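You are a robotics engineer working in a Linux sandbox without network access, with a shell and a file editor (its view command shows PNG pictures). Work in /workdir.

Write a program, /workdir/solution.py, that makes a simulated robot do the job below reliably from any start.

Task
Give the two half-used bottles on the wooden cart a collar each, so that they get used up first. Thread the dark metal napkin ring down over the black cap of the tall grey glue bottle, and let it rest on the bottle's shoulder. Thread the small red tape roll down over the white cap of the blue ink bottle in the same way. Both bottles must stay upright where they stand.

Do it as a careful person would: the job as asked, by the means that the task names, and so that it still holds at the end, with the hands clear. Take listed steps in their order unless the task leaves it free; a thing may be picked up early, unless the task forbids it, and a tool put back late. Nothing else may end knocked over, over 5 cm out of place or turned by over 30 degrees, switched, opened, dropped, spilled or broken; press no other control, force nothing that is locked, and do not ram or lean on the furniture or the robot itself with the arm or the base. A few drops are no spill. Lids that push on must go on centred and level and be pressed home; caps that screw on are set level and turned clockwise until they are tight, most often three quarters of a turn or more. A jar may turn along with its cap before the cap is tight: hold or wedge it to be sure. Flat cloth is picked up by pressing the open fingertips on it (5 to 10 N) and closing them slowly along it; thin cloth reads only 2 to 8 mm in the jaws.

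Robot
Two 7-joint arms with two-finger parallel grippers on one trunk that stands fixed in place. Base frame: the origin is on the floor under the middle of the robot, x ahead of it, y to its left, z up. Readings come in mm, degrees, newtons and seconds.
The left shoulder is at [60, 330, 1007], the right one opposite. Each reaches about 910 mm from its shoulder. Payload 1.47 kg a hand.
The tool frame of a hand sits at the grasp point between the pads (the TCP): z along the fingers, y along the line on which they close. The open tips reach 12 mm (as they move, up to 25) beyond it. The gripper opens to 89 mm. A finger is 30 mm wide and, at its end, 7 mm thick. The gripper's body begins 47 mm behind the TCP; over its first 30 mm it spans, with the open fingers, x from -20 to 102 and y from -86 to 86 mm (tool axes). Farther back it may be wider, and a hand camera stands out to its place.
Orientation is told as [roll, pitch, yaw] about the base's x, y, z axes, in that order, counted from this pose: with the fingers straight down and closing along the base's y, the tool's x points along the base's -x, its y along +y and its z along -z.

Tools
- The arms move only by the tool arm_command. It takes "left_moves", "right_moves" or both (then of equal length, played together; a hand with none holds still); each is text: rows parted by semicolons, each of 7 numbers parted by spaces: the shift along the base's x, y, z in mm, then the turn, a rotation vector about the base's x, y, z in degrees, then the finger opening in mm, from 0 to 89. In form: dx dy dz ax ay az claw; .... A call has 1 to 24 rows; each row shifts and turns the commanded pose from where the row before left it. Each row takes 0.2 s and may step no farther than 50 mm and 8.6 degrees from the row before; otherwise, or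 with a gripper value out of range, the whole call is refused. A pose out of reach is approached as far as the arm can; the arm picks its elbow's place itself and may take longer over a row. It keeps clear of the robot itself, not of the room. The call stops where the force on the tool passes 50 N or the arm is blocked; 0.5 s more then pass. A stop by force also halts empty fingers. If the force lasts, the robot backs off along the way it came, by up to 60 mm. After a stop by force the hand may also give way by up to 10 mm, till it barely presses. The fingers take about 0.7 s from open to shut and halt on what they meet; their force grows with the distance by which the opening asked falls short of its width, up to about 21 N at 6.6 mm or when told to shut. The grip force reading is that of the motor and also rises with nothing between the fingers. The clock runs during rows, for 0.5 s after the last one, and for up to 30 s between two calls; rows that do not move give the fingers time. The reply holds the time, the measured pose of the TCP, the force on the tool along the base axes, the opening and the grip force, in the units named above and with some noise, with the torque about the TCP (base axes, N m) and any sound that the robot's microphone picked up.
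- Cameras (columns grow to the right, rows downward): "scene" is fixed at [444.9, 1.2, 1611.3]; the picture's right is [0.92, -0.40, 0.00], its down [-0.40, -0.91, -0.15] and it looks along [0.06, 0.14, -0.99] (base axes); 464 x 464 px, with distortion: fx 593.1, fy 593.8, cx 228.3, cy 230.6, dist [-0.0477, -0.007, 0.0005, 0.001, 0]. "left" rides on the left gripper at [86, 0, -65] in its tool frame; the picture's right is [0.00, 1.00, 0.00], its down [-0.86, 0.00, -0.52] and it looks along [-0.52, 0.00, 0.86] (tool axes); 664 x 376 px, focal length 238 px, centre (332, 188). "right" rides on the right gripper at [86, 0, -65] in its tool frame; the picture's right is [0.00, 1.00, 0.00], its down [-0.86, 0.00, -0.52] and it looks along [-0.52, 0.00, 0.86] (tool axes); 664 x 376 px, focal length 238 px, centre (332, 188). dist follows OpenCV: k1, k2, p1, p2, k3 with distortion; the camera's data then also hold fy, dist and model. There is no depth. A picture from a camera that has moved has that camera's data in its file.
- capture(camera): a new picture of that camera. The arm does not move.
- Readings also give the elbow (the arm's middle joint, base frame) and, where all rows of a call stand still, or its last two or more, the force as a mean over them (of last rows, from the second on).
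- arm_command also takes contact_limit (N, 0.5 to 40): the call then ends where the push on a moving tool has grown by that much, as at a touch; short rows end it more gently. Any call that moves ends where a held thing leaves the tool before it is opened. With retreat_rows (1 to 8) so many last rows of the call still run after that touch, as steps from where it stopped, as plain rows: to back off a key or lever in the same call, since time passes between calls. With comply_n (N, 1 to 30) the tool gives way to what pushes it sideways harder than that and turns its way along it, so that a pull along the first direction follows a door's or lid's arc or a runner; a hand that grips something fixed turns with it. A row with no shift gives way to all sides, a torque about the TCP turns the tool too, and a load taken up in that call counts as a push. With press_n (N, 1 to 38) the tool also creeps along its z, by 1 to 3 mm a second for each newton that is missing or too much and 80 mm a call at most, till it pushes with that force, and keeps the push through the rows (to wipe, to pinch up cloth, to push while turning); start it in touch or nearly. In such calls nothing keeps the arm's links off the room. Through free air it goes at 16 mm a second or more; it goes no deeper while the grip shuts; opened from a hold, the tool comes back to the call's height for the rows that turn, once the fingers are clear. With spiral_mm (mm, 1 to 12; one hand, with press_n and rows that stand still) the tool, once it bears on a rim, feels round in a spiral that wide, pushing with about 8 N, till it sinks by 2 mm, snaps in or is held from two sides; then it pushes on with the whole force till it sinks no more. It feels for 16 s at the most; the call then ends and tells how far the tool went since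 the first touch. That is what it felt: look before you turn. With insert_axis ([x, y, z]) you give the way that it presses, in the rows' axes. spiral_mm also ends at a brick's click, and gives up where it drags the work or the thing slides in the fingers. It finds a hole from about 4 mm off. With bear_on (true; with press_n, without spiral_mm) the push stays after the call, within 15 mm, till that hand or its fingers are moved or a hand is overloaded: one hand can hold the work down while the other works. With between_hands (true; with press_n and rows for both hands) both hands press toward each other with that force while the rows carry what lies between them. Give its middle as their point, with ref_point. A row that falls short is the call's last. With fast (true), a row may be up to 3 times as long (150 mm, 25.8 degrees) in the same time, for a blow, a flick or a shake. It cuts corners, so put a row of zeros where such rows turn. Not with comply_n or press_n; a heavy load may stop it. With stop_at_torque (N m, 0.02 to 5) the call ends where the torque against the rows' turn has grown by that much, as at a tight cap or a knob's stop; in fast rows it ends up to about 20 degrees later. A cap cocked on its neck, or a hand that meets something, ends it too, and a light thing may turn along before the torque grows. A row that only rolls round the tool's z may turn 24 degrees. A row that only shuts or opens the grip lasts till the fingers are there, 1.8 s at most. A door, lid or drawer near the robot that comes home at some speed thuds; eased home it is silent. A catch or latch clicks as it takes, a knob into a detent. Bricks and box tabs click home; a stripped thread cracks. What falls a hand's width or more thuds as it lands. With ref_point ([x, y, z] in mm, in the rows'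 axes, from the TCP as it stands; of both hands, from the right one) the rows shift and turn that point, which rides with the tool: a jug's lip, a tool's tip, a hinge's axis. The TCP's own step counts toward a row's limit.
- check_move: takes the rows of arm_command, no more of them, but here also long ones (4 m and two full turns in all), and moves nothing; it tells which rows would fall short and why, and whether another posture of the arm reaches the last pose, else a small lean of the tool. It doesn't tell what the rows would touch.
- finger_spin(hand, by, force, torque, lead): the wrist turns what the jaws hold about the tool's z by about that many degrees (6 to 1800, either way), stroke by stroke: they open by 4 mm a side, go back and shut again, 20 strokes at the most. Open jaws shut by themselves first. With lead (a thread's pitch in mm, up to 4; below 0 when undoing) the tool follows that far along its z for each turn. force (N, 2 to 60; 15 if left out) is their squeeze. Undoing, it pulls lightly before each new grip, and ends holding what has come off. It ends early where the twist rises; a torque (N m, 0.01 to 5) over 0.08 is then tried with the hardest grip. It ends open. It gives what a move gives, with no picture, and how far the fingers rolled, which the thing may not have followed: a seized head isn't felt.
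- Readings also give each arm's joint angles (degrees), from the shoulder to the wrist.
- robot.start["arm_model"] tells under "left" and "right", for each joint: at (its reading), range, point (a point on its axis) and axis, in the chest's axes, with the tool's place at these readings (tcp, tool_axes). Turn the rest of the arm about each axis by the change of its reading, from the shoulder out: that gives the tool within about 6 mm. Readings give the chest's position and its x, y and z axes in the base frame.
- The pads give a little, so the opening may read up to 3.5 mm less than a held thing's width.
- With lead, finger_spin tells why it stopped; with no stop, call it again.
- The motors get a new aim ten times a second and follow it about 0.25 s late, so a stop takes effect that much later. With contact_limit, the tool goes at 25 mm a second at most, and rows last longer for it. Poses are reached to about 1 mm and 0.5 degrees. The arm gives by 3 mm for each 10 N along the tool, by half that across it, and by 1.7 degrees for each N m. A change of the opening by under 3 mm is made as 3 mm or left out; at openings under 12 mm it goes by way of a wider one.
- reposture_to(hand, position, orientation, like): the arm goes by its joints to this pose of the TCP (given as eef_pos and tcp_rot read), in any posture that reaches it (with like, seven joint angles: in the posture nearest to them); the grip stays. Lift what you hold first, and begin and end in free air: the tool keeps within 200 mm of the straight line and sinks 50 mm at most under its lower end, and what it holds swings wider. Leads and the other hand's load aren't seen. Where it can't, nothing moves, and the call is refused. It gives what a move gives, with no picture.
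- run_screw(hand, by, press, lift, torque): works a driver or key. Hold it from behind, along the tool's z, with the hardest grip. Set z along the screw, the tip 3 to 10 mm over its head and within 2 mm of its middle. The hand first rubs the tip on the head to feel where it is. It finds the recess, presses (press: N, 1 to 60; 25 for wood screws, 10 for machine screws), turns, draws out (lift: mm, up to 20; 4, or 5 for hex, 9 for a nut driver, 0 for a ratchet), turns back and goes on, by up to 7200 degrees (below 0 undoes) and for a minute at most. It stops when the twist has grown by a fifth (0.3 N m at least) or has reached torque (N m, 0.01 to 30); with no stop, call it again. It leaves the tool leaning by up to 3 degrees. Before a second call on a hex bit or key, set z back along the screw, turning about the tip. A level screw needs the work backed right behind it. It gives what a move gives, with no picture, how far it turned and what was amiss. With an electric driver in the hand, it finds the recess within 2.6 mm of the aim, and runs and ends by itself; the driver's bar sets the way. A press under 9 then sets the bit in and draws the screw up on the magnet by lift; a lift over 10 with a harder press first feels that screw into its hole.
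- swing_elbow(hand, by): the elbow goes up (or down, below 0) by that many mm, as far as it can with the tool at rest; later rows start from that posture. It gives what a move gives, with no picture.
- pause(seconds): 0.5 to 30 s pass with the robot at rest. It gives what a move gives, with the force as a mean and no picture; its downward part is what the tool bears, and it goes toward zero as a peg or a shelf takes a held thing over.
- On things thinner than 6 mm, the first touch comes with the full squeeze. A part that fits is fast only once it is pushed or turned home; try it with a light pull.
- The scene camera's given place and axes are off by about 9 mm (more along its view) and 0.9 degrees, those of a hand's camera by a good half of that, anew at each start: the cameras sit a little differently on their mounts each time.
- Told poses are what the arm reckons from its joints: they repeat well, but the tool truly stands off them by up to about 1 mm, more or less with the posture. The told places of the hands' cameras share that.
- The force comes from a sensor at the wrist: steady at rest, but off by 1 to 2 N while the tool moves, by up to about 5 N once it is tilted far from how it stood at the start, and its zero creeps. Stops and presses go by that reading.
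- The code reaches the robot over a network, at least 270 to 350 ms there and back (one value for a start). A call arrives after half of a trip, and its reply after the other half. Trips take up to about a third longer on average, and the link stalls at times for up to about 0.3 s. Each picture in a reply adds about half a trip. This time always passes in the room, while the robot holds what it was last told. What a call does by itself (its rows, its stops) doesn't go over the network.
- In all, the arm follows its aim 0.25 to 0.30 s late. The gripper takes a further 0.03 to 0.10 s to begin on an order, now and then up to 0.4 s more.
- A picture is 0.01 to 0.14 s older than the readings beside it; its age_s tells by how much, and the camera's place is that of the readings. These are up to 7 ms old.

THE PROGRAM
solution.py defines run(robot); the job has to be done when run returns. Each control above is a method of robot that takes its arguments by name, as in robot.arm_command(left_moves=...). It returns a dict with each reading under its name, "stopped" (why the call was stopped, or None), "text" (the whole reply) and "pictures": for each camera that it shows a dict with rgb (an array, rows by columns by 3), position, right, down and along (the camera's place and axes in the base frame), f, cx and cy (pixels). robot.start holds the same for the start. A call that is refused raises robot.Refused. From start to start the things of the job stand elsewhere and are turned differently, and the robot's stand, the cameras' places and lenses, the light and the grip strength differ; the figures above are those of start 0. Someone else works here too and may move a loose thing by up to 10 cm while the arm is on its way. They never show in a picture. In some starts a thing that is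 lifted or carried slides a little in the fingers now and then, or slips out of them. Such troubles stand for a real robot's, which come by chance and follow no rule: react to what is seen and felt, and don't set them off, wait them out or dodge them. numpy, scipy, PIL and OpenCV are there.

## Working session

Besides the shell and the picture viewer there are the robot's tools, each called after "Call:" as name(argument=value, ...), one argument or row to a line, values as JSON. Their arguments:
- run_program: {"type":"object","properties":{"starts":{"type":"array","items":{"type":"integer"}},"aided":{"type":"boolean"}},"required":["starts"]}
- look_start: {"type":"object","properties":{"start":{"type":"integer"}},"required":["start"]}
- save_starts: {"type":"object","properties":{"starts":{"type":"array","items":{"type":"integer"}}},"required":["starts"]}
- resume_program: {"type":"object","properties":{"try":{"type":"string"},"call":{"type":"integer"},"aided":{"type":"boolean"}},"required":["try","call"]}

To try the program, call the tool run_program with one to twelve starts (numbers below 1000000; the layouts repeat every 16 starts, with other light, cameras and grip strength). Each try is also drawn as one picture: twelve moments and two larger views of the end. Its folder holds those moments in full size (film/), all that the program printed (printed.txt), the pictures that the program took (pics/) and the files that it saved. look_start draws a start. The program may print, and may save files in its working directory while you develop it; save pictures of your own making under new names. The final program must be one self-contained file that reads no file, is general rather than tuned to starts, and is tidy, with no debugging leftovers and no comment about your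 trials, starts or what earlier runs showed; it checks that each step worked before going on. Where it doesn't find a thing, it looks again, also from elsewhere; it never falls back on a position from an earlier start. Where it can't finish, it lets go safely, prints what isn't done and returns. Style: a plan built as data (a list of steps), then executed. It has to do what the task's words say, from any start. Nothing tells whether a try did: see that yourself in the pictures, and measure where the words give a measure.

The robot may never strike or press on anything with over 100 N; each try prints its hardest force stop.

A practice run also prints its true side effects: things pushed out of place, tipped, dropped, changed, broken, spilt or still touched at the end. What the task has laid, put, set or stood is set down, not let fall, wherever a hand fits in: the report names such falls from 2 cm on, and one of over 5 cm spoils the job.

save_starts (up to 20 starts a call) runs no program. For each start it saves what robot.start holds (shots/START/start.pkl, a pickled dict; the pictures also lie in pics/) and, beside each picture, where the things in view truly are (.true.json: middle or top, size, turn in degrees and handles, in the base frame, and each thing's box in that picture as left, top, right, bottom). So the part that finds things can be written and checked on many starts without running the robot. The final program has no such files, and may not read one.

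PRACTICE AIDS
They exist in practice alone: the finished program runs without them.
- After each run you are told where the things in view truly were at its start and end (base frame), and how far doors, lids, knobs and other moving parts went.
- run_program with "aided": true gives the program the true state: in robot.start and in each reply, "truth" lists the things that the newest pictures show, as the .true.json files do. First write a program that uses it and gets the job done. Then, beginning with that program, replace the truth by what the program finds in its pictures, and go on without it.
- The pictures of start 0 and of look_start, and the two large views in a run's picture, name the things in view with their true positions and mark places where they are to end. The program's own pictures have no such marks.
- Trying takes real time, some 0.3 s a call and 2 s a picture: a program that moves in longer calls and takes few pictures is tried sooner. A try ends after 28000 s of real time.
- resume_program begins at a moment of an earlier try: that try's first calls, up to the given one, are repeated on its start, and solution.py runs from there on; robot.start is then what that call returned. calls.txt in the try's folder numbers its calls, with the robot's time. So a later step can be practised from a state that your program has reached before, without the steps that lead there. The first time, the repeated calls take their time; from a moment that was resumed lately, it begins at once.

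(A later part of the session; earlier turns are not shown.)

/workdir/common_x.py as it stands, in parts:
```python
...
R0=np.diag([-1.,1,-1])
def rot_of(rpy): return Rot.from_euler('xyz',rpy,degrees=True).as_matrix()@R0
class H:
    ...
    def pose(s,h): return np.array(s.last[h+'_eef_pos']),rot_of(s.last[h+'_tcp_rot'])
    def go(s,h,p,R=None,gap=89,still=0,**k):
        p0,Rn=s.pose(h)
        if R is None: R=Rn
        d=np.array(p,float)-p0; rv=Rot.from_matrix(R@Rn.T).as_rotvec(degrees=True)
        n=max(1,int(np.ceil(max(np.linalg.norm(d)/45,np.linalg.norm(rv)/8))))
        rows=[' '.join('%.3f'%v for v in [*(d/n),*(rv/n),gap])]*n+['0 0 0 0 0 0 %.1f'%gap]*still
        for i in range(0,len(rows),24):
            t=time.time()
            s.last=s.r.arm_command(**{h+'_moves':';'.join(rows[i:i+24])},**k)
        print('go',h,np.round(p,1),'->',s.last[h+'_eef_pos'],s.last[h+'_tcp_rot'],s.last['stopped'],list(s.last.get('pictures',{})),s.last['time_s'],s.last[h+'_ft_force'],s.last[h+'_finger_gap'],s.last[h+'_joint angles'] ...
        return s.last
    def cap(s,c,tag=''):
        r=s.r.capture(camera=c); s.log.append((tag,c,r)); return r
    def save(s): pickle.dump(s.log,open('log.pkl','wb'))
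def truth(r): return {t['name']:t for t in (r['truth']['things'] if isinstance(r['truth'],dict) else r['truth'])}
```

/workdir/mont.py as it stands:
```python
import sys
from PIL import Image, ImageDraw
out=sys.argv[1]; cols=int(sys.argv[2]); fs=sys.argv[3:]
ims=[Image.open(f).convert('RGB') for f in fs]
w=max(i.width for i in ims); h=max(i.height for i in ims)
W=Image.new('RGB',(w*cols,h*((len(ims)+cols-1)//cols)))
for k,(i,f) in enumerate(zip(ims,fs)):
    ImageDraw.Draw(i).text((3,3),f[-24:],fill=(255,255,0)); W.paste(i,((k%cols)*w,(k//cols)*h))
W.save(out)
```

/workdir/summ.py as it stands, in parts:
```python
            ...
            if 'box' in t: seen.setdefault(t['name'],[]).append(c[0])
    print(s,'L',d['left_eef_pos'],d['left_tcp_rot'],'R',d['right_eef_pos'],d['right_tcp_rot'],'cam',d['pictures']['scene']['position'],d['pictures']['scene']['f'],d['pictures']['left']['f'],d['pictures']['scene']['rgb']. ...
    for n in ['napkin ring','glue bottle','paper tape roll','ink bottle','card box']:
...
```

```bash
cd /workdir; grep -E "^go|^\{|finger_gap|grip_force" runs/003_start0/printed.txt | cut -c1-200 | head -30; ls runs/003_start0/pics | grep png | tr '\n' ' '; cd runs/003_start0/pics; python3 /workdir/mont.py /workdir/m.png 4 $(ls *_scene.png | tail -4); python3 /workdir/mont.py /workdir/m2.png 3 $(ls *_left.png | tail -12)
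```

```text
go right [ 400 -400 1050] -> [400.2, -400.6, 1049.3] [0.2, 0.0, 0.0] None [] 2.2 [-0.2, 0.3, -0.3] 88.8 [30.1, -31.7, -32.5, 127.5, -16.4, 80.4, -175.6]
go left [ 480  -60 1150] -> [480.1, -60.0, 1150.0] [-90.3, 0.0, -0.1] None [] 10.6 [1.3, 2.2, 2.1] 49.9 [35.0, -0.3, -13.1, 121.4, 101.8, 71.6, 147.0]
go left [ 480  -60 1150] -> [480.5, -60.3, 1150.3] [-97.5, -90.0, 7.5] None [] 16.1 [1.1, 2.2, 2.3] 88.8 [33.3, -0.4, -11.4, 121.2, 101.6, 71.2, 57.3]
go left [ 480  -60 1150] -> [479.4, -59.7, 1149.3] [-99.2, -90.0, 9.2] None [] 19.9 [1.2, 2.1, 2.0] 54.7 [33.3, -0.6, -11.4, 121.5, 101.7, 71.2, 57.1]
go left [ 480  -60 1150] -> [479.6, -59.6, 1149.3] [-96.1, -90.0, 6.1] None [] 23.5 [1.2, 2.0, 2.0] 34.7 [33.3, -0.5, -11.3, 121.5, 101.7, 71.2, 57.1]
go left [533 117 900] -> [532.6, 116.0, 899.1] [-0.2, 0.3, 0.3] None [] 30.7 [0.0, 0.2, 0.3] 88.8 [148.0, -26.7, -116.4, 110.5, -27.3, 60.1, -136.3]
go left [533. 117. 790.] -> [532.0, 117.3, 790.0] [-0.2, 0.3, 0.3] None [] 32.3 [-0.1, 0.5, 0.1] 59.5 [155.7, -37.1, -127.5, 114.8, -39.6, 48.2, -128.9]
go left [533. 117. 765.] -> [534.0, 117.0, 765.2] [-0.2, 0.2, 0.3] None [] 33.9 [-0.2, 0.5, -0.1] 59.5 [157.5, -40.4, -129.9, 114.2, -43.0, 46.2, -127.0]
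go left [533.  117.  754.5] -> [533.1, 116.2, 754.6] [-0.2, 0.2, 0.2] None [] 35.5 [-0.3, 0.3, 0.5] 59.5 [159.2, -40.8, -132.1, 114.4, -43.3, 44.6, -126.7]
go left [533.  117.  754.5] -> [532.4, 118.1, 754.7] [-0.2, 0.2, 0.3] None [] 38.5 [-0.3, -0.1, 0.1] 36.0 [158.9, -40.6, -132.0, 114.7, -43.3, 44.5, -126.7]
left_finger_gap: 36.0
left_grip_force: 20.6
right_finger_gap: 88.8
right_grip_force: 0.1
go left [533. 117. 900.] -> [532.3, 117.4, 899.5] [-0.2, 0.2, 0.4] None [] 40.7 [0.1, 0.6, -0.2] 36.0 [147.6, -26.5, -116.2, 110.8, -27.3, 59.9, -136.3]
{'name': 'napkin ring', 'centre': [533.0, 117.0, 884.0], 'size': [36.0, 34.0, 18.0], 'yaw': -58.0, 'tilt': 0, 'foot_top_z': [875.0, 893.0]}
go left [566.  37. 900.] -> [567.7, 36.1, 899.6] [-0.1, 0.2, 0.4] None [] 42.4 [0.3, 0.1, -0.1] 36.0 [166.6, -39.6, -122.7, 92.0, -35.0, 68.2, -128.3]
go left [611.  37. 900.] -> [609.5, 36.1, 901.1] [-0.2, 0.2, 0.3] None [] 44.0 [-0.8, -0.4, -0.7] 36.0 [171.5, -46.2, -125.1, 79.9, -37.8, 73.2, -131.1]
go left [611.  37. 886.] -> [611.3, 38.4, 884.8] [-0.2, 0.2, 0.3] None [] 45.7 [-0.1, 0.5, -0.3] 36.0 [171.1, -47.4, -125.5, 81.0, -38.9, 71.5, -130.7]
{'name': 'napkin ring', 'centre': [611.0, 38.0, 870.0], 'size': [36.0, 34.0, 18.0], 'yaw': -58.0, 'tilt': 0, 'foot_top_z': [861.0, 879.0]}
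go left [611.  37. 840.] -> [611.9, 38.1, 879.2] [-0.2, 0.2, 0.3] stopped in row 1 (left hand): the force on the tool changed by as much as was asked; the commanded pose now lies on the row's line, as
left_finger_gap: 36.0
left_grip_force: 21.4
right_finger_gap: 88.8
right_grip_force: 0.0
{'name': 'napkin ring', 'centre': [612.0, 38.0, 864.0], 'size': [36.0, 34.0, 18.0], 'yaw': -58.0, 'tilt': 1, 'foot_top_z': [854.0, 873.0]}
go left [611.9  38.1 879.2] -> [611.9, 37.9, 879.2] [-0.2, 0.2, 0.3] None [] 50.0 [0.0, 0.4, -0.1] 54.7 [171.1, -48.0, -125.4, 81.2, -39.5, 71.1, -130.4]
go left [611.9  38.1 919.2] -> [611.4, 39.0, 919.4] [-0.2, 0.1, 0.3] None [] 51.5 [-0.1, 0.3, -0.5] 54.7 [170.7, -46.1, -123.0, 78.1, -38.2, 76.0, -131.4]
{'name': 'napkin ring', 'centre': [611.0, 36.0, 836.0], 'size': [36.0, 34.0, 18.0], 'yaw': -55.0, 'tilt': 0, 'foot_top_z': [827.0, 845.0]} {'name': 'glue bottle', 'centre': [611.0, 37.0, 792.0], 'size
go left [571.9  38.1 919.2] -> [572.0, 37.5, 919.0] [-0.2, 0.2, 0.3] None [] 53.6 [0.1, 0.6, -0.2] 88.8 [165.8, -40.0, -120.3, 89.3, -35.6, 71.6, -128.6]
000_left.png 000_right.png 000_scene.png 005_scene.png 009_scene.png 012_scene.png 015_scene.png 020_left.png 022_left.png 025_left.png 027_left.png 030_left.png 032_left.png 034_left.png 037_left.png 039_left.png 041_left.png 044_left.png 046_left.png 
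```

View /workdir/m.png

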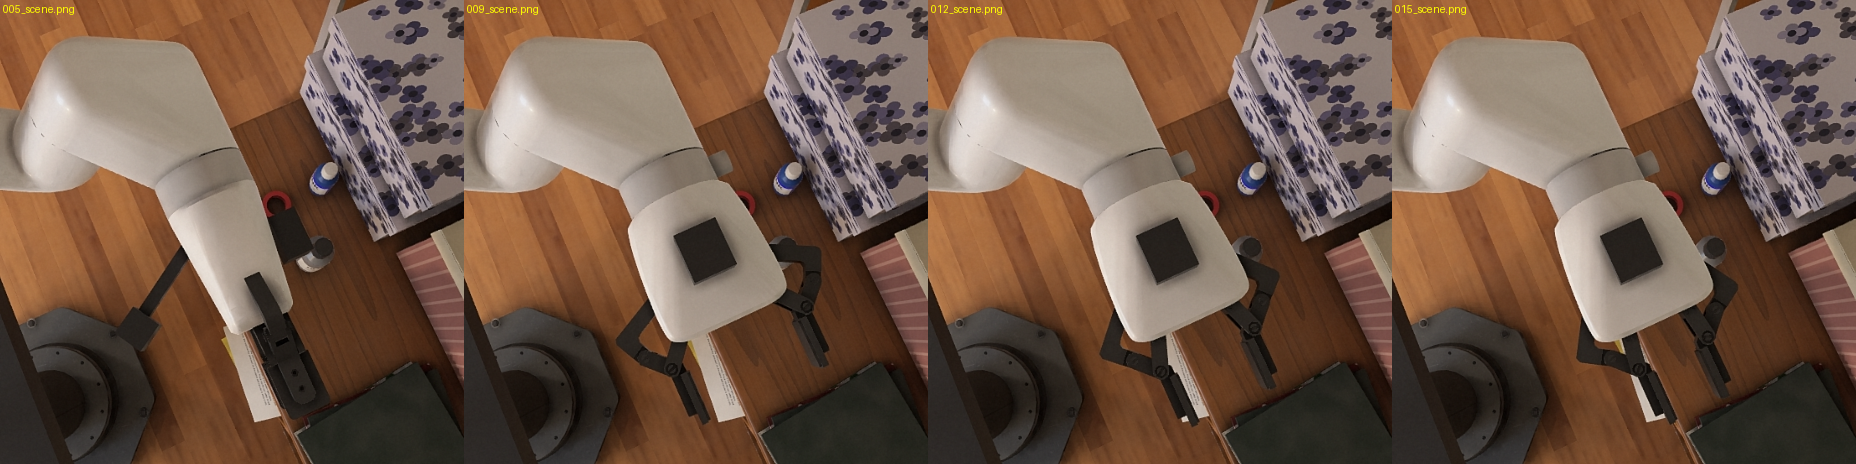

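View /workdir/m2.png

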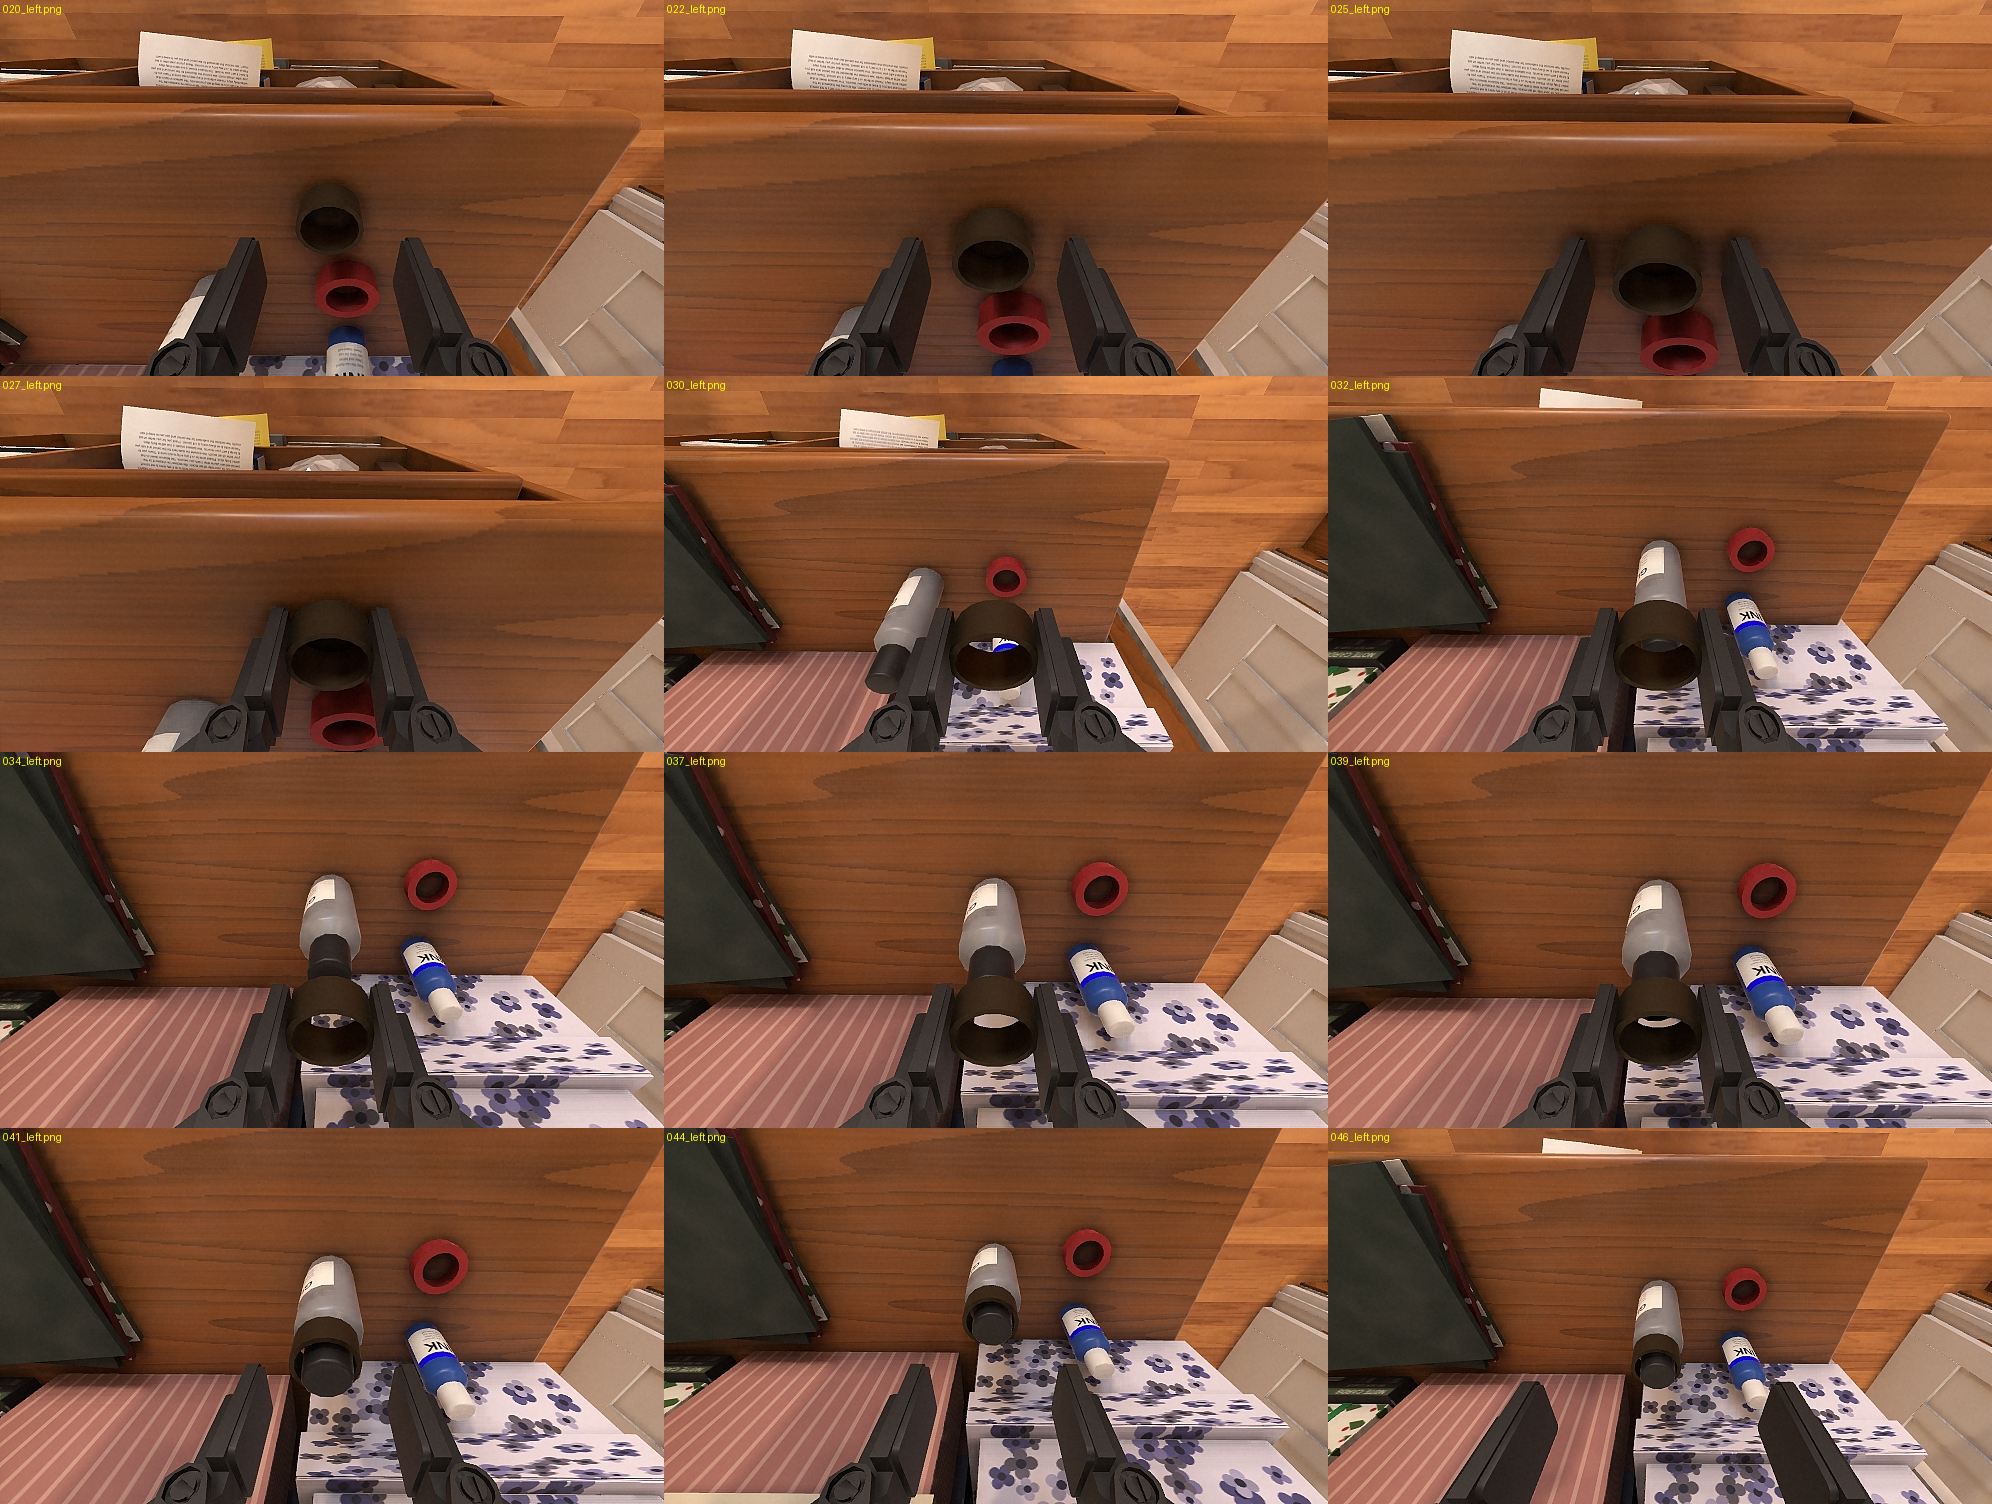

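```bash
cd /workdir; cat > outline.py <<'E'
import pickle,numpy as np,cv2
from common_x import *
L=pickle.load(open('runs/003_start0/log.pkl','rb'))
def proj(p,P):
    d=P-p['position']; x=d@p['right']/(d@p['along']); y=d@p['down']/(d@p['along'])
    if 'dist' in p:
        k1,k2,p1,p2,k3=p['dist']; r2=x*x+y*y; s=1+k1*r2+k2*r2*r2
        x,y=x*s+2*p1*x*y+p2*(r2+2*x*x),y*s+p1*(r2+2*y*y)+2*p2*x*y
    return np.stack([p['f']*x+p['cx'],p.get('fy',p['f'])*y+p['cy']],-1)
out=[];k=0
for i,(tag,c,r) in enumerate(L):
    if tag=='outline':
        st=L[i-1][2]; R=rot_of(st['left_tcp_rot']); p=np.array(st['left_eef_pos']); pic=r['pictures']['scene']
        S=2
        a,z=np.meshgrid(np.arange(-130,130,1/S),np.arange(-300,40,1/S))
        ax=R[:,0] if k==0 else R[:,1]
        uv=proj(pic,p+a[...,None]*ax+z[...,None]*R[:,2]).astype(np.float32)
        im=cv2.remap(pic['rgb'],uv[...,0],uv[...,1],cv2.INTER_CUBIC)
        im=(255*(im/255)**0.7).astype(np.uint8)
        for v in range(-120,130,20): cv2.line(im,((v+130)*S,0),((v+130)*S,2000),(0,255,0) if v==0 else (0,160,160),1); cv2.putText(im,str(v),((v+130)*S,10),0,0.35,(255,255,0))
        for v in range(-300,40,20): cv2.line(im,(0,(v+300)*S),(2000,(v+300)*S),(0,255,0) if v==0 else (0,160,160),1); cv2.putText(im,str(v),(0,(v+300)*S),0,0.35,(255,255,0))
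        out.append(im);k+=1
cv2.imwrite('m.png',np.hstack([out[0],out[1],out[2]])[...,::-1])
E
python3 outline.py
python3 - <<'E'
import pickle,numpy as np
import sys; sys.path.insert(0,'/workdir')
from common_x import *
for s in range(16):
    d=pickle.load(open(f'/workdir/shots/{s}/start.pkl','rb'))
    o=[]
    for h in ('left','right'):
        p=d['pictures'][h]; R=rot_of(d[h+'_tcp_rot']); t=np.array(d[h+'_eef_pos'])
        o.append((np.round(R.T@(p['position']-t),1).tolist(),np.round(R.T@p['along'],3).tolist(),p['f'],p['cx'],p['cy'],'dist' in p))
    print(s,o)
E
```

```text
0 [([86.1, -0.3, -65.8], [-0.517, 0.001, 0.856], 237.5, 332.0, 188.0, False), ([86.5, -0.5, -64.2], [-0.516, 0.001, 0.856], 237.5, 332.0, 188.0, False)]
1 [([86.2, -0.1, -65.4], [-0.517, -0.001, 0.856], 237.5, 332.0, 188.0, False), ([85.5, 0.4, -64.0], [-0.517, -0.001, 0.856], 237.5, 332.0, 188.0, False)]
2 [([86.3, -0.3, -65.7], [-0.517, -0.001, 0.856], 237.5, 332.0, 188.0, False), ([85.9, -0.8, -63.8], [-0.516, -0.0, 0.857], 237.5, 332.0, 188.0, False)]
3 [([86.4, 0.2, -65.6], [-0.518, -0.002, 0.855], 237.5, 332.0, 188.0, False), ([87.0, -0.4, -64.3], [-0.518, -0.002, 0.855], 237.5, 332.0, 188.0, False)]
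4 [([86.6, 0.2, -65.7], [-0.517, -0.001, 0.856], 237.5, 332.0, 188.0, False), ([87.0, -0.4, -64.0], [-0.517, 0.0, 0.856], 237.5, 332.0, 188.0, False)]
5 [([86.4, 0.0, -65.4], [-0.517, 0.0, 0.856], 237.5, 332.0, 188.0, False), ([85.5, -0.2, -64.1], [-0.518, 0.001, 0.855], 237.5, 332.0, 188.0, False)]
6 [([86.3, 0.1, -65.6], [-0.516, -0.001, 0.857], 237.5, 332.0, 188.0, False), ([85.8, 0.3, -63.9], [-0.517, -0.001, 0.856], 237.5, 332.0, 188.0, False)]
7 [([86.1, -0.2, -65.5], [-0.517, 0.001, 0.856], 237.5, 332.0, 188.0, False), ([85.9, -0.6, -64.2], [-0.517, 0.001, 0.856], 237.5, 332.0, 188.0, False)]
8 [([86.4, -0.1, -65.7], [-0.517, -0.0, 0.856], 237.5, 332.0, 188.0, False), ([85.5, 0.2, -64.0], [-0.517, -0.001, 0.856], 237.5, 332.0, 188.0, False)]
9 [([86.3, -0.2, -65.6], [-0.517, -0.0, 0.856], 237.5, 332.0, 188.0, False), ([86.9, -0.4, -64.0], [-0.515, 0.0, 0.857], 237.5, 332.0, 188.0, False)]
10 [([86.2, -0.1, -65.7], [-0.517, 0.002, 0.856], 237.5, 332.0, 188.0, False), ([86.1, -0.6, -64.2], [-0.518, 0.002, 0.856], 237.5, 332.0, 188.0, False)]
11 [([86.4, -0.1, -65.6], [-0.518, -0.0, 0.856], 237.5, 332.0, 188.0, False), ([86.2, -0.6, -63.9], [-0.518, -0.0, 0.855], 237.5, 332.0, 188.0, False)]
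12 [([86.4, -0.1, -65.4], [-0.518, -0.001, 0.855], 237.5, 332.0, 188.0, False), ([86.2, -0.9, -64.3], [-0.518, -0.0, 0.856], 237.5, 332.0, 188.0, False)]
13 [([86.0, -0.1, -65.6], [-0.516, 0.002, 0.857], 237.5, 332.0, 188.0, False), ([86.6, -0.9, -64.2], [-0.516, 0.002, 0.857], 237.5, 332.0, 188.0, False)]
14 [([86.4, -0.4, -65.4], [-0.517, 0.0, 0.856], 237.5, 332.0, 188.0, False), ([86.4, 0.5, -64.1], [-0.517, -0.001, 0.856], 237.5, 332.0, 188.0, False)]
15 [([86.3, 0.0, -65.2], [-0.518, 0.001, 0.855], 237.5, 332.0, 188.0, False), ([85.9, 0.2, -64.1], [-0.517, -0.0, 0.856], 237.5, 332.0, 188.0, False)]
```

View /workdir/m.png

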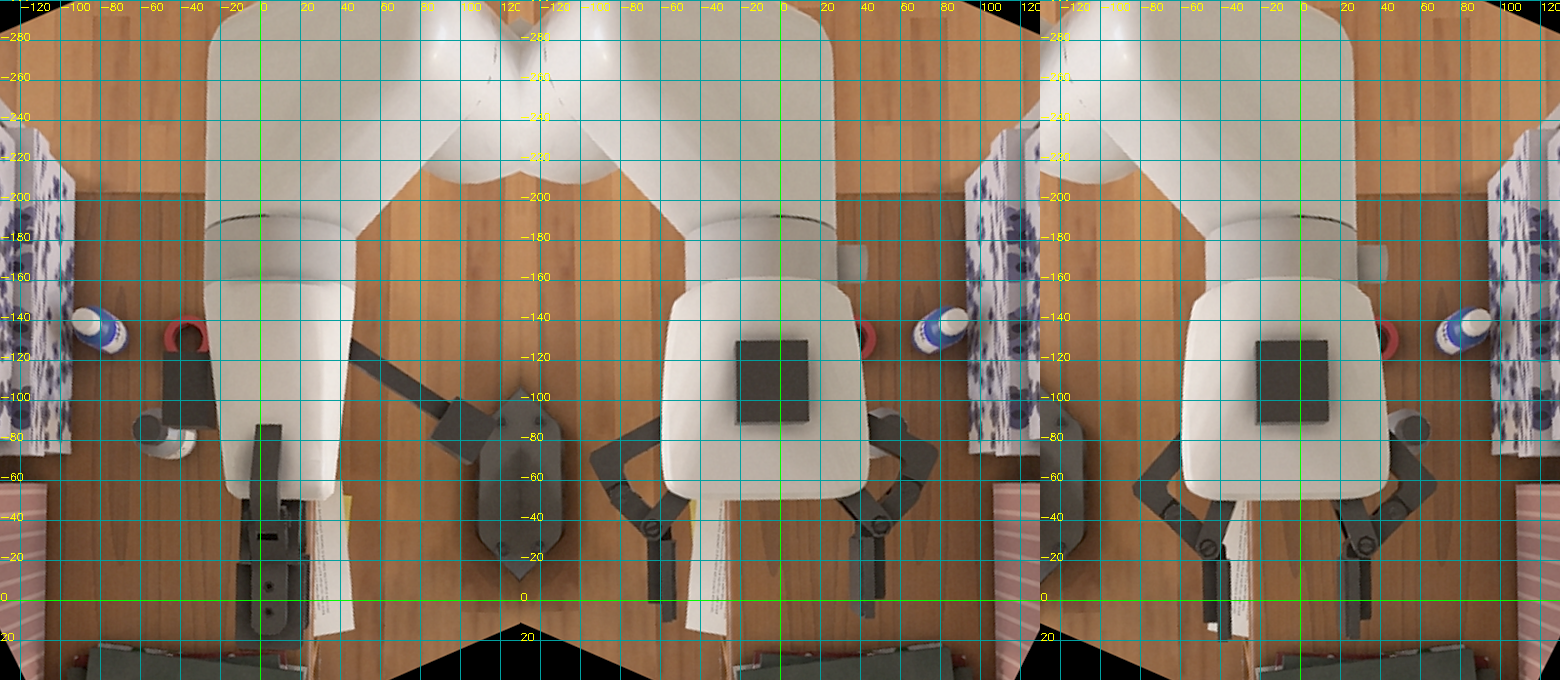

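```bash
cd /workdir; cat > crop.py <<'E'
import sys,cv2,numpy as np
# crop.py out cols size scale gamma file:u:v ...
out,cols,sz,sc,g=sys.argv[1],int(sys.argv[2]),int(sys.argv[3]),float(sys.argv[4]),float(sys.argv[5])
ims=[]
for a in sys.argv[6:]:
    f,u,v=a.split(':'); im=cv2.getRectSubPix(cv2.imread(f),(sz,sz),(int(u)-.5,int(v)-.5))
    im=(255*(im/255)**g).astype(np.uint8); ims.append(cv2.resize(im,None,fx=sc,fy=sc,interpolation=cv2.INTER_CUBIC))
while len(ims)%cols: ims.append(ims[0]*0)
cv2.imwrite(out,np.vstack([np.hstack(ims[i:i+cols]) for i in range(0,len(ims),cols)]))
E
A=runs/003_start0/pics; B=runs/002_start0/pics
python3 crop.py m.png 3 130 4 0.55 $A/025_left.png:330:270 $A/030_left.png:330:270 $A/039_left.png:330:250 $A/041_left.png:330:215 $B/016_left.png:70:95 $B/016_left.png:330:175 $B/016_left.png:328:64 $B/024_left.png:314:72 $A/041_left.png:438:240
```

```text
(no output)
```

View /workdir/m.png

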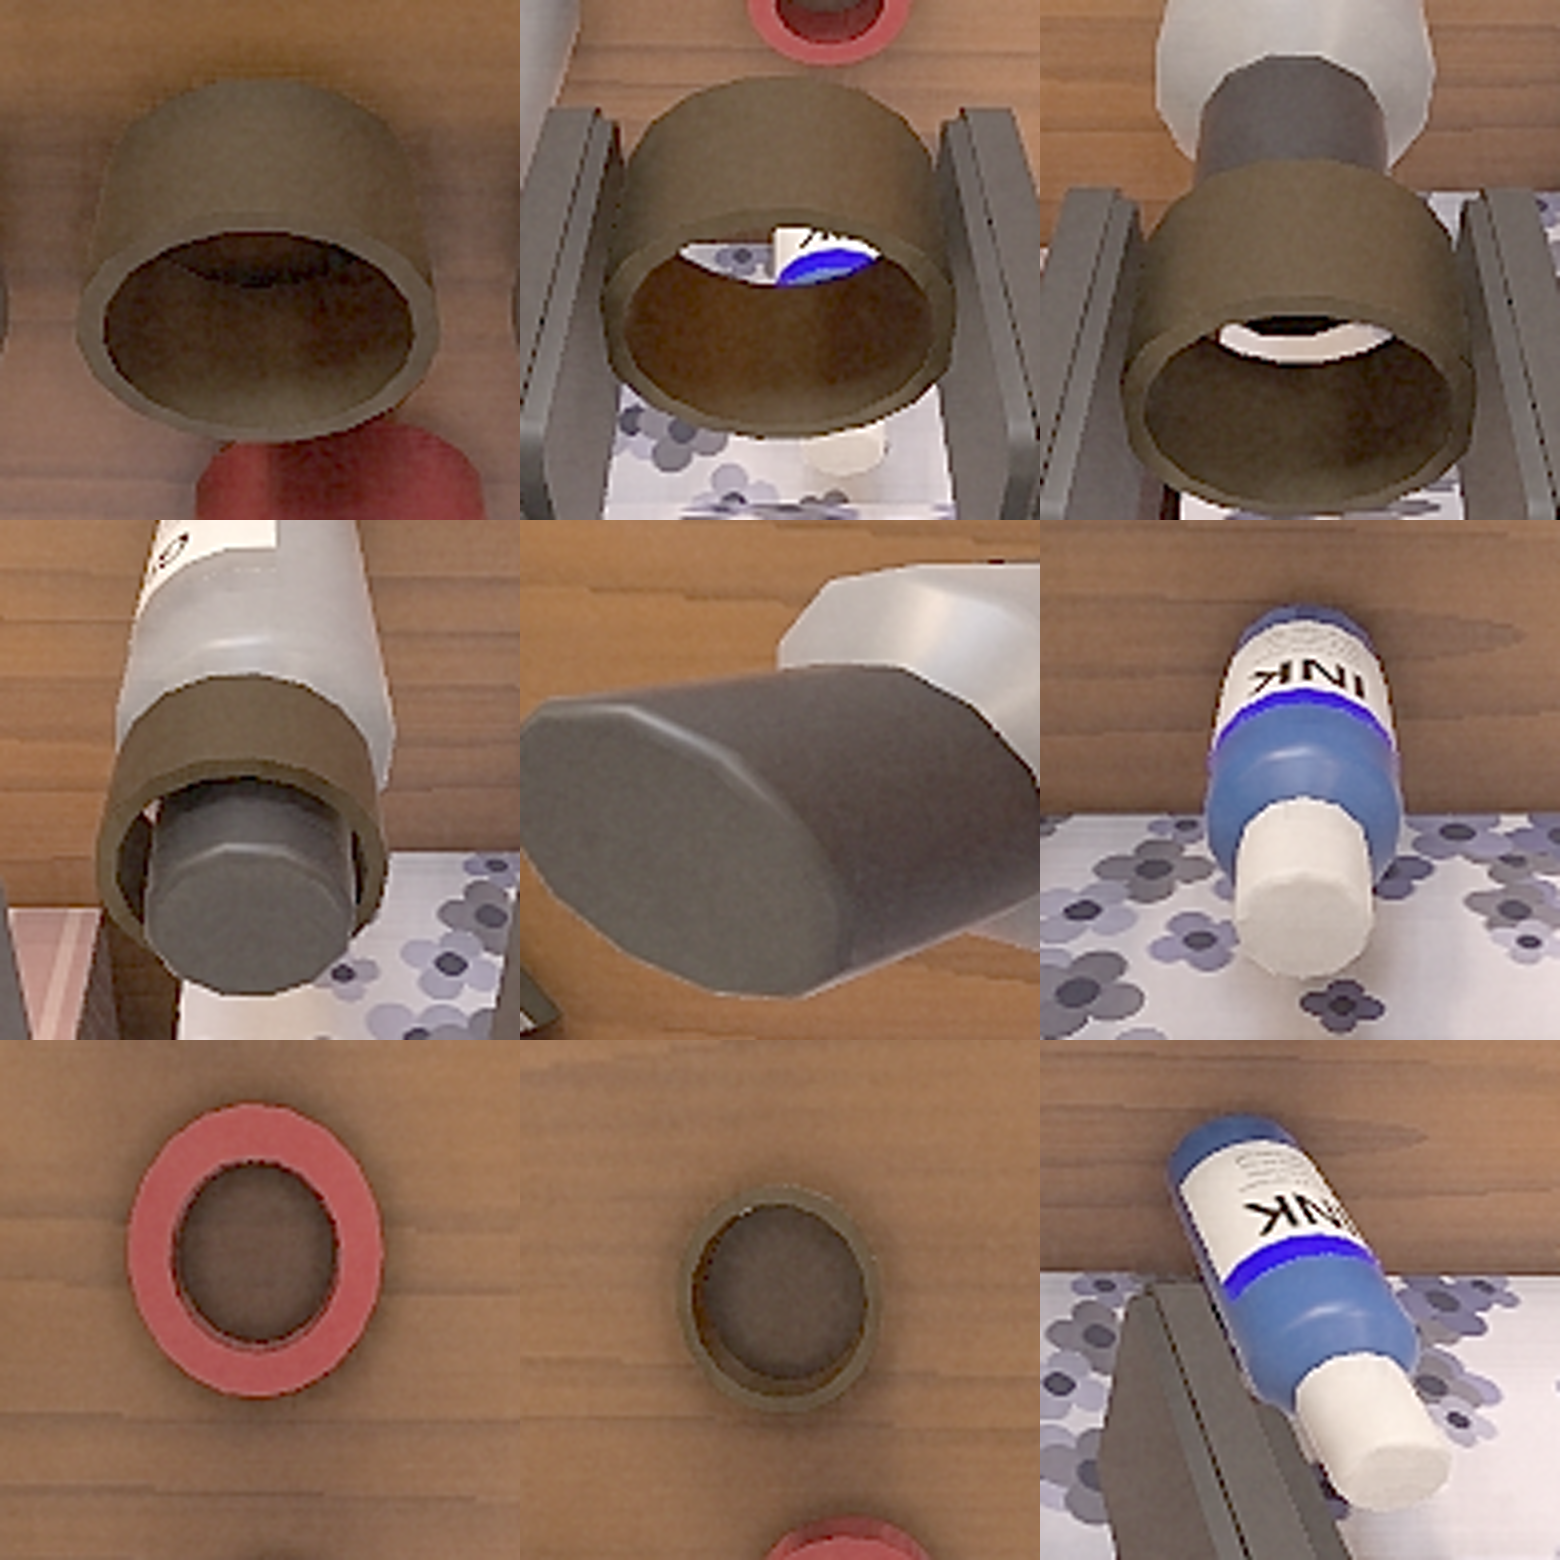

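```bash
cd /workdir; cat > ba.py <<'E'
import pickle,numpy as np,cv2,sys
from scipy.optimize import least_squares
from scipy.spatial.transform import Rotation as Rot
def load(run,cam='left'):
    return [r['pictures'][cam] for t,c,r in pickle.load(open(f'runs/{run}/log.pkl','rb')) if c==cam]
def camRT(p,e):
    A=np.column_stack([p['right'],p['down'],p['along']]); U,_,V=np.linalg.svd(A); A=U@V
    return A@Rot.from_rotvec(e[3:6],degrees=True).as_matrix(), p['position']+A@e[:3]
def ba(P,usef=False,verbose=True):
    sift=cv2.SIFT_create(contrastThreshold=0.015)
    F=[]
    for p in P:
        g=cv2.cvtColor(p['rgb'],cv2.COLOR_RGB2GRAY); k,d=sift.detectAndCompute(g,None); F.append((np.array([x.pt for x in k])+0.25,d))
    bf=cv2.BFMatcher(); M=[]
    def res(e,M):
        C=[camRT(p,e) for p in P]; f=237.5*(1+(e[6] if usef else 0)/100); o=[]
        for i,j,a,b in M:
            ra=np.c_[(a-[332,188])/f,np.ones(len(a))]@C[i][0].T; rb=np.c_[(b-[332,188])/f,np.ones(len(a))]@C[j][0].T
            t=C[j][1]-C[i][1]; t/=np.linalg.norm(t)
            na=np.cross(t,ra); nb=np.cross(t,rb)
            o.append(f*np.sum(na*rb,1)/np.sqrt(np.sum((na@C[j][0])[:,:2]**2,1)+np.sum((nb@C[i][0])[:,:2]**2,1)))
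        return o
    for i in range(len(P)):
        for j in range(i):
            if np.linalg.norm(P[i]['position']-P[j]['position'])<25: continue
            m=[a for a,b in bf.knnMatch(F[i][1],F[j][1],k=2) if a.distance<.7*b.distance]
            if len(m)<5: continue
            a=F[i][0][[x.queryIdx for x in m]]; b=F[j][0][[x.trainIdx for x in m]]
            k=(np.abs(res(np.zeros(7),[(i,j,a,b)])[0])<8)&(np.linalg.norm(a-b,axis=1)>3)
            if k.sum()>5: M.append((i,j,a[k],b[k]))
    s=least_squares(lambda e:np.r_[np.concatenate(res(e,M)),e[:3]/5*.5,e[3:6]/.5*.5,e[6]*.1],np.zeros(7),loss='cauchy',f_scale=0.5)
    r=np.concatenate(res(s.x,M))
    if verbose: print(len(P),len(r),np.round(s.x,2),'med',np.median(np.abs(r)),np.median(np.abs(np.concatenate(res(np.zeros(7),M)))),np.round(np.sqrt(np.diag(np.linalg.inv(s.jac.T@s.jac)))*.4,2))
    return s.x
if __name__=='__main__':
    P=load('002_start0'); Q=load('003_start0')
    ba(P); ba(P,True); ba(Q); ba(P+Q,True)
E
time python3 ba.py
```

```text
11 3866 [ 0.41  1.94  0.17 -0.58  0.14 -0.18  0.  ] med 0.2337073515714033 0.4343386251927039 [0.09 2.09 3.39 0.01 0.02 0.01 4.  ]
11 3866 [ 0.43  1.98  0.27 -0.57  0.14 -0.18 -0.08] med 0.23311854682555308 0.4343386251927039 [0.09 2.1  3.4  0.02 0.02 0.01 0.07]
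12 2266 [-1.13  1.18 -0.6  -0.62  0.11 -0.2   0.  ] med 0.2546823589631319 0.4007627298131099 [4.31 4.33 4.06 0.03 0.03 0.03 4.  ]
23 11040 [ 0.44 -2.43  7.25 -0.59  0.13 -0.19 -0.04] med 0.23929897035450862 0.4107152722452228 [0.06 2.02 3.31 0.01 0.01 0.01 0.04]
real	0m18.649s
user	0m15.613s
sys	0m1.481s
```

```bash
cd /workdir; cat common_x.py > solution.py; cat >> solution.py <<'E'
def RY(yaw,lean): return Rot.from_euler('yz',[-lean,yaw],degrees=True).as_matrix()@R0
def run(robot):
    h=H(robot); T=truth(robot.start)
    h.go('right',[380,-330,1050],RY(0,0))
    h.go('left',[480,120,1030],RY(0,0))
    def chk(hand,p,yaw,lean):
        p0,Rn=h.pose(hand)
        rows=[[*(np.array([p[0],p[1],p0[2]])-p0),0,0,yaw,60],[0,0,0,*Rot.from_matrix(RY(yaw,lean)@RY(yaw,0).T).as_rotvec(degrees=True),60],[0,0,p[2]-p0[2],0,0,0,60]]
        r=robot.check_move(**{hand+'_moves':';'.join(' '.join('%.2f'%v for v in x) for x in rows)})
        print('CHK',hand,p,yaw,lean,{k:v for k,v in r.items() if k not in('truth',)})
    chk('left',[600,0,750],0,15); chk('left',[780,-180,750],0,15); chk('left',[600,0,750],-90,15);chk('left',[600,0,750],180,15);chk('right',[600,0,750],90,15);chk('right',[600,0,750],-180,15)
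    for p,y,l in [([520,100,980],0,0),([560,60,930],35,0),([560,130,930],-35,10),([560,60,950],0,22),([540,60,930],70,10),([540,90,930],120,0),([560,90,940],170,-10),([540,60,930],80,10),([560,100,900],0,-10)]:
        h.go('left',p,RY(y,l),still=1); h.log.append(('state','',h.last)); h.cap('left','cal')
    # small moves
    print('SMALL')
    h.go('left',[560,100,900],RY(0,15))
    prev=h.pose('left')[0]
    for d in [(0,0,0),(0,0,0),(1,0,0),(1,0,0),(-1,0,0),(0,.5,0),(0,.5,0),(0,-1,0),(0,0,-2),(0,0,-2),(0,0,-10),(0,0,-10),(0,0,10),(0,0,10),(5,0,0),(-5,0,0),(0,0,0),(0,0,0)]:
        h.last=robot.arm_command(left_moves='%f %f %f 0 0 0 89'%d); p=h.pose('left')[0]
        print(d,np.round(p-prev,1),p,h.last['left_tcp_rot'],h.last['left_ft_force'],h.last['time_s']); prev=p
    for i in range(3):
        h.last=robot.pause(seconds=0.5); print('pause',h.last['left_eef_pos'],h.last['left_ft_force'])
    for d in [(0,0,-10),(0,0,-10),(0,0,10),(0,0,10)]:
        h.last=robot.arm_command(left_moves='%f %f %f 0 0 0 89'%d,contact_limit=2); p=h.pose('left')[0]
        print(d,np.round(p-prev,1),p,h.last['left_tcp_rot'],h.last['left_ft_force'],h.last['time_s'],h.last['stopped']); prev=p
    h.save()
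E
```

```text
(no output)
```

Call:
run_program(
  starts=[0],
)

```text
start 0: the program crashed; ended at 0 s after 0 calls; force stops 0; side effects: none; picture: runs/004_start0/film.png
truly, at the start (base frame, mm): napkin ring middle [533.0, 117.0, 739.0], turned -58.0 degrees; glue bottle middle [611.0, 37.0, 792.0], turned -18.0 degrees; paper tape roll middle [598.0, 129.0, 737.0], turned -105.0 degrees; ink bottle middle [674.0, 132.0, 777.0], turned -91.0 degrees; card box lid middle [785.0, -145.0, 911.0], turned -90.0 degrees; gift card middle [785.0, -190.0, 930.0], turned -100.0 degrees; flat gift bag middle [574.0, -322.0, 754.0], turned -84.0 degrees; flat gift bag middle [570.0, -322.0, 747.0], turned -95.0 degrees; flat gift bag middle [571.0, -317.0, 740.0], turned -92.0 degrees; flat gift bag middle [572.0, -321.0, 733.0], turned -84.0 degrees; card box middle [785.0, -145.0, 828.0], turned -90.0 degrees; envelope middle [602.0, -233.0, 661.0], turned -178.0 degrees; magazine middle [601.0, -227.0, 653.0], turned -177.0 degrees; booklet middle [607.0, -232.0, 647.0], turned -178.0 degrees; booklet middle [613.0, 66.0, 653.0], turned -177.0 degrees; cart pull out tray middle [690.0, -180.0, 635.0], slid to 0.0 (shut 0.0, open 260.0)
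truly, at the end (base frame, mm): napkin ring middle [533.0, 117.0, 739.0], turned -58.0 degrees; glue bottle middle [611.0, 37.0, 792.0], turned -18.0 degrees; paper tape roll middle [598.0, 129.0, 737.0], turned -105.0 degrees; ink bottle middle [674.0, 132.0, 777.0], turned -91.0 degrees; card box lid middle [785.0, -145.0, 911.0], turned -90.0 degrees; gift card middle [785.0, -190.0, 930.0], turned -100.0 degrees; flat gift bag middle [574.0, -322.0, 754.0], turned -84.0 degrees; flat gift bag middle [570.0, -322.0, 747.0], turned -95.0 degrees; flat gift bag middle [571.0, -317.0, 740.0], turned -92.0 degrees; flat gift bag middle [572.0, -321.0, 733.0], turned -84.0 degrees; card box middle [785.0, -145.0, 828.0], turned -90.0 degrees; envelope middle [602.0, -233.0, 661.0], turned -178.0 degrees; magazine middle [601.0, -227.0, 653.0], turned -177.0 degrees; booklet middle [607.0, -232.0, 647.0], turned -178.0 degrees; booklet middle [613.0, 66.0, 653.0], turned -177.0 degrees; cart pull out tray middle [690.0, -180.0, 635.0], slid to 0.0 (shut 0.0, open 260.0)
truly, parts that move: cart pull out tray slides from 0 (shut) to 260 (open) mm: 0 at the start, 0 to 0 on the way, 0 at the end
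Traceback (most recent call last):
  File "solution.py", line 26, in run
    h=H(robot); T=truth(robot.start)
                  ~~~~~^^^^^^^^^^^^^
  File "solution.py", line 23, in truth
    def truth(r): return {t['name']:t for t in (r['truth']['things'] if isinstance(r['truth'],dict) else r['truth'])}
                                                                                   ~^^^^^^^^^
KeyError: 'truth'
```

```bash
cd /workdir; R=$(ls runs | tail -1); cut -c1-700 runs/$R/printed.txt | head -17; python3 -c "
from ba import *
P=load('$R'); ba(P); ba(P+load('002_start0'))"
```

```text
Traceback (most recent call last):
  File "solution.py", line 26, in run
    h=H(robot); T=truth(robot.start)
                  ~~~~~^^^^^^^^^^^^^
  File "solution.py", line 23, in truth
    def truth(r): return {t['name']:t for t in (r['truth']['things'] if isinstance(r['truth'],dict) else r['truth'])}
                                                                                   ~^^^^^^^^^
KeyError: 'truth'Traceback (most recent call last):
  File "<string>", line 3, in <module>
    P=load('004_start0'); ba(P); ba(P+load('002_start0'))
  File "/workdir/ba.py", line 5, in load
    return [r['pictures'][cam] for t,c,r in pickle.load(open(f'runs/{run}/log.pkl','rb')) if c==cam]
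                                                        ~~~~^^^^^^^^^^^^^^^^^^^^^^^^^^^^
FileNotFoundError: [Errno 2] No such file or directory: 'runs/004_start0/log.pkl'
```

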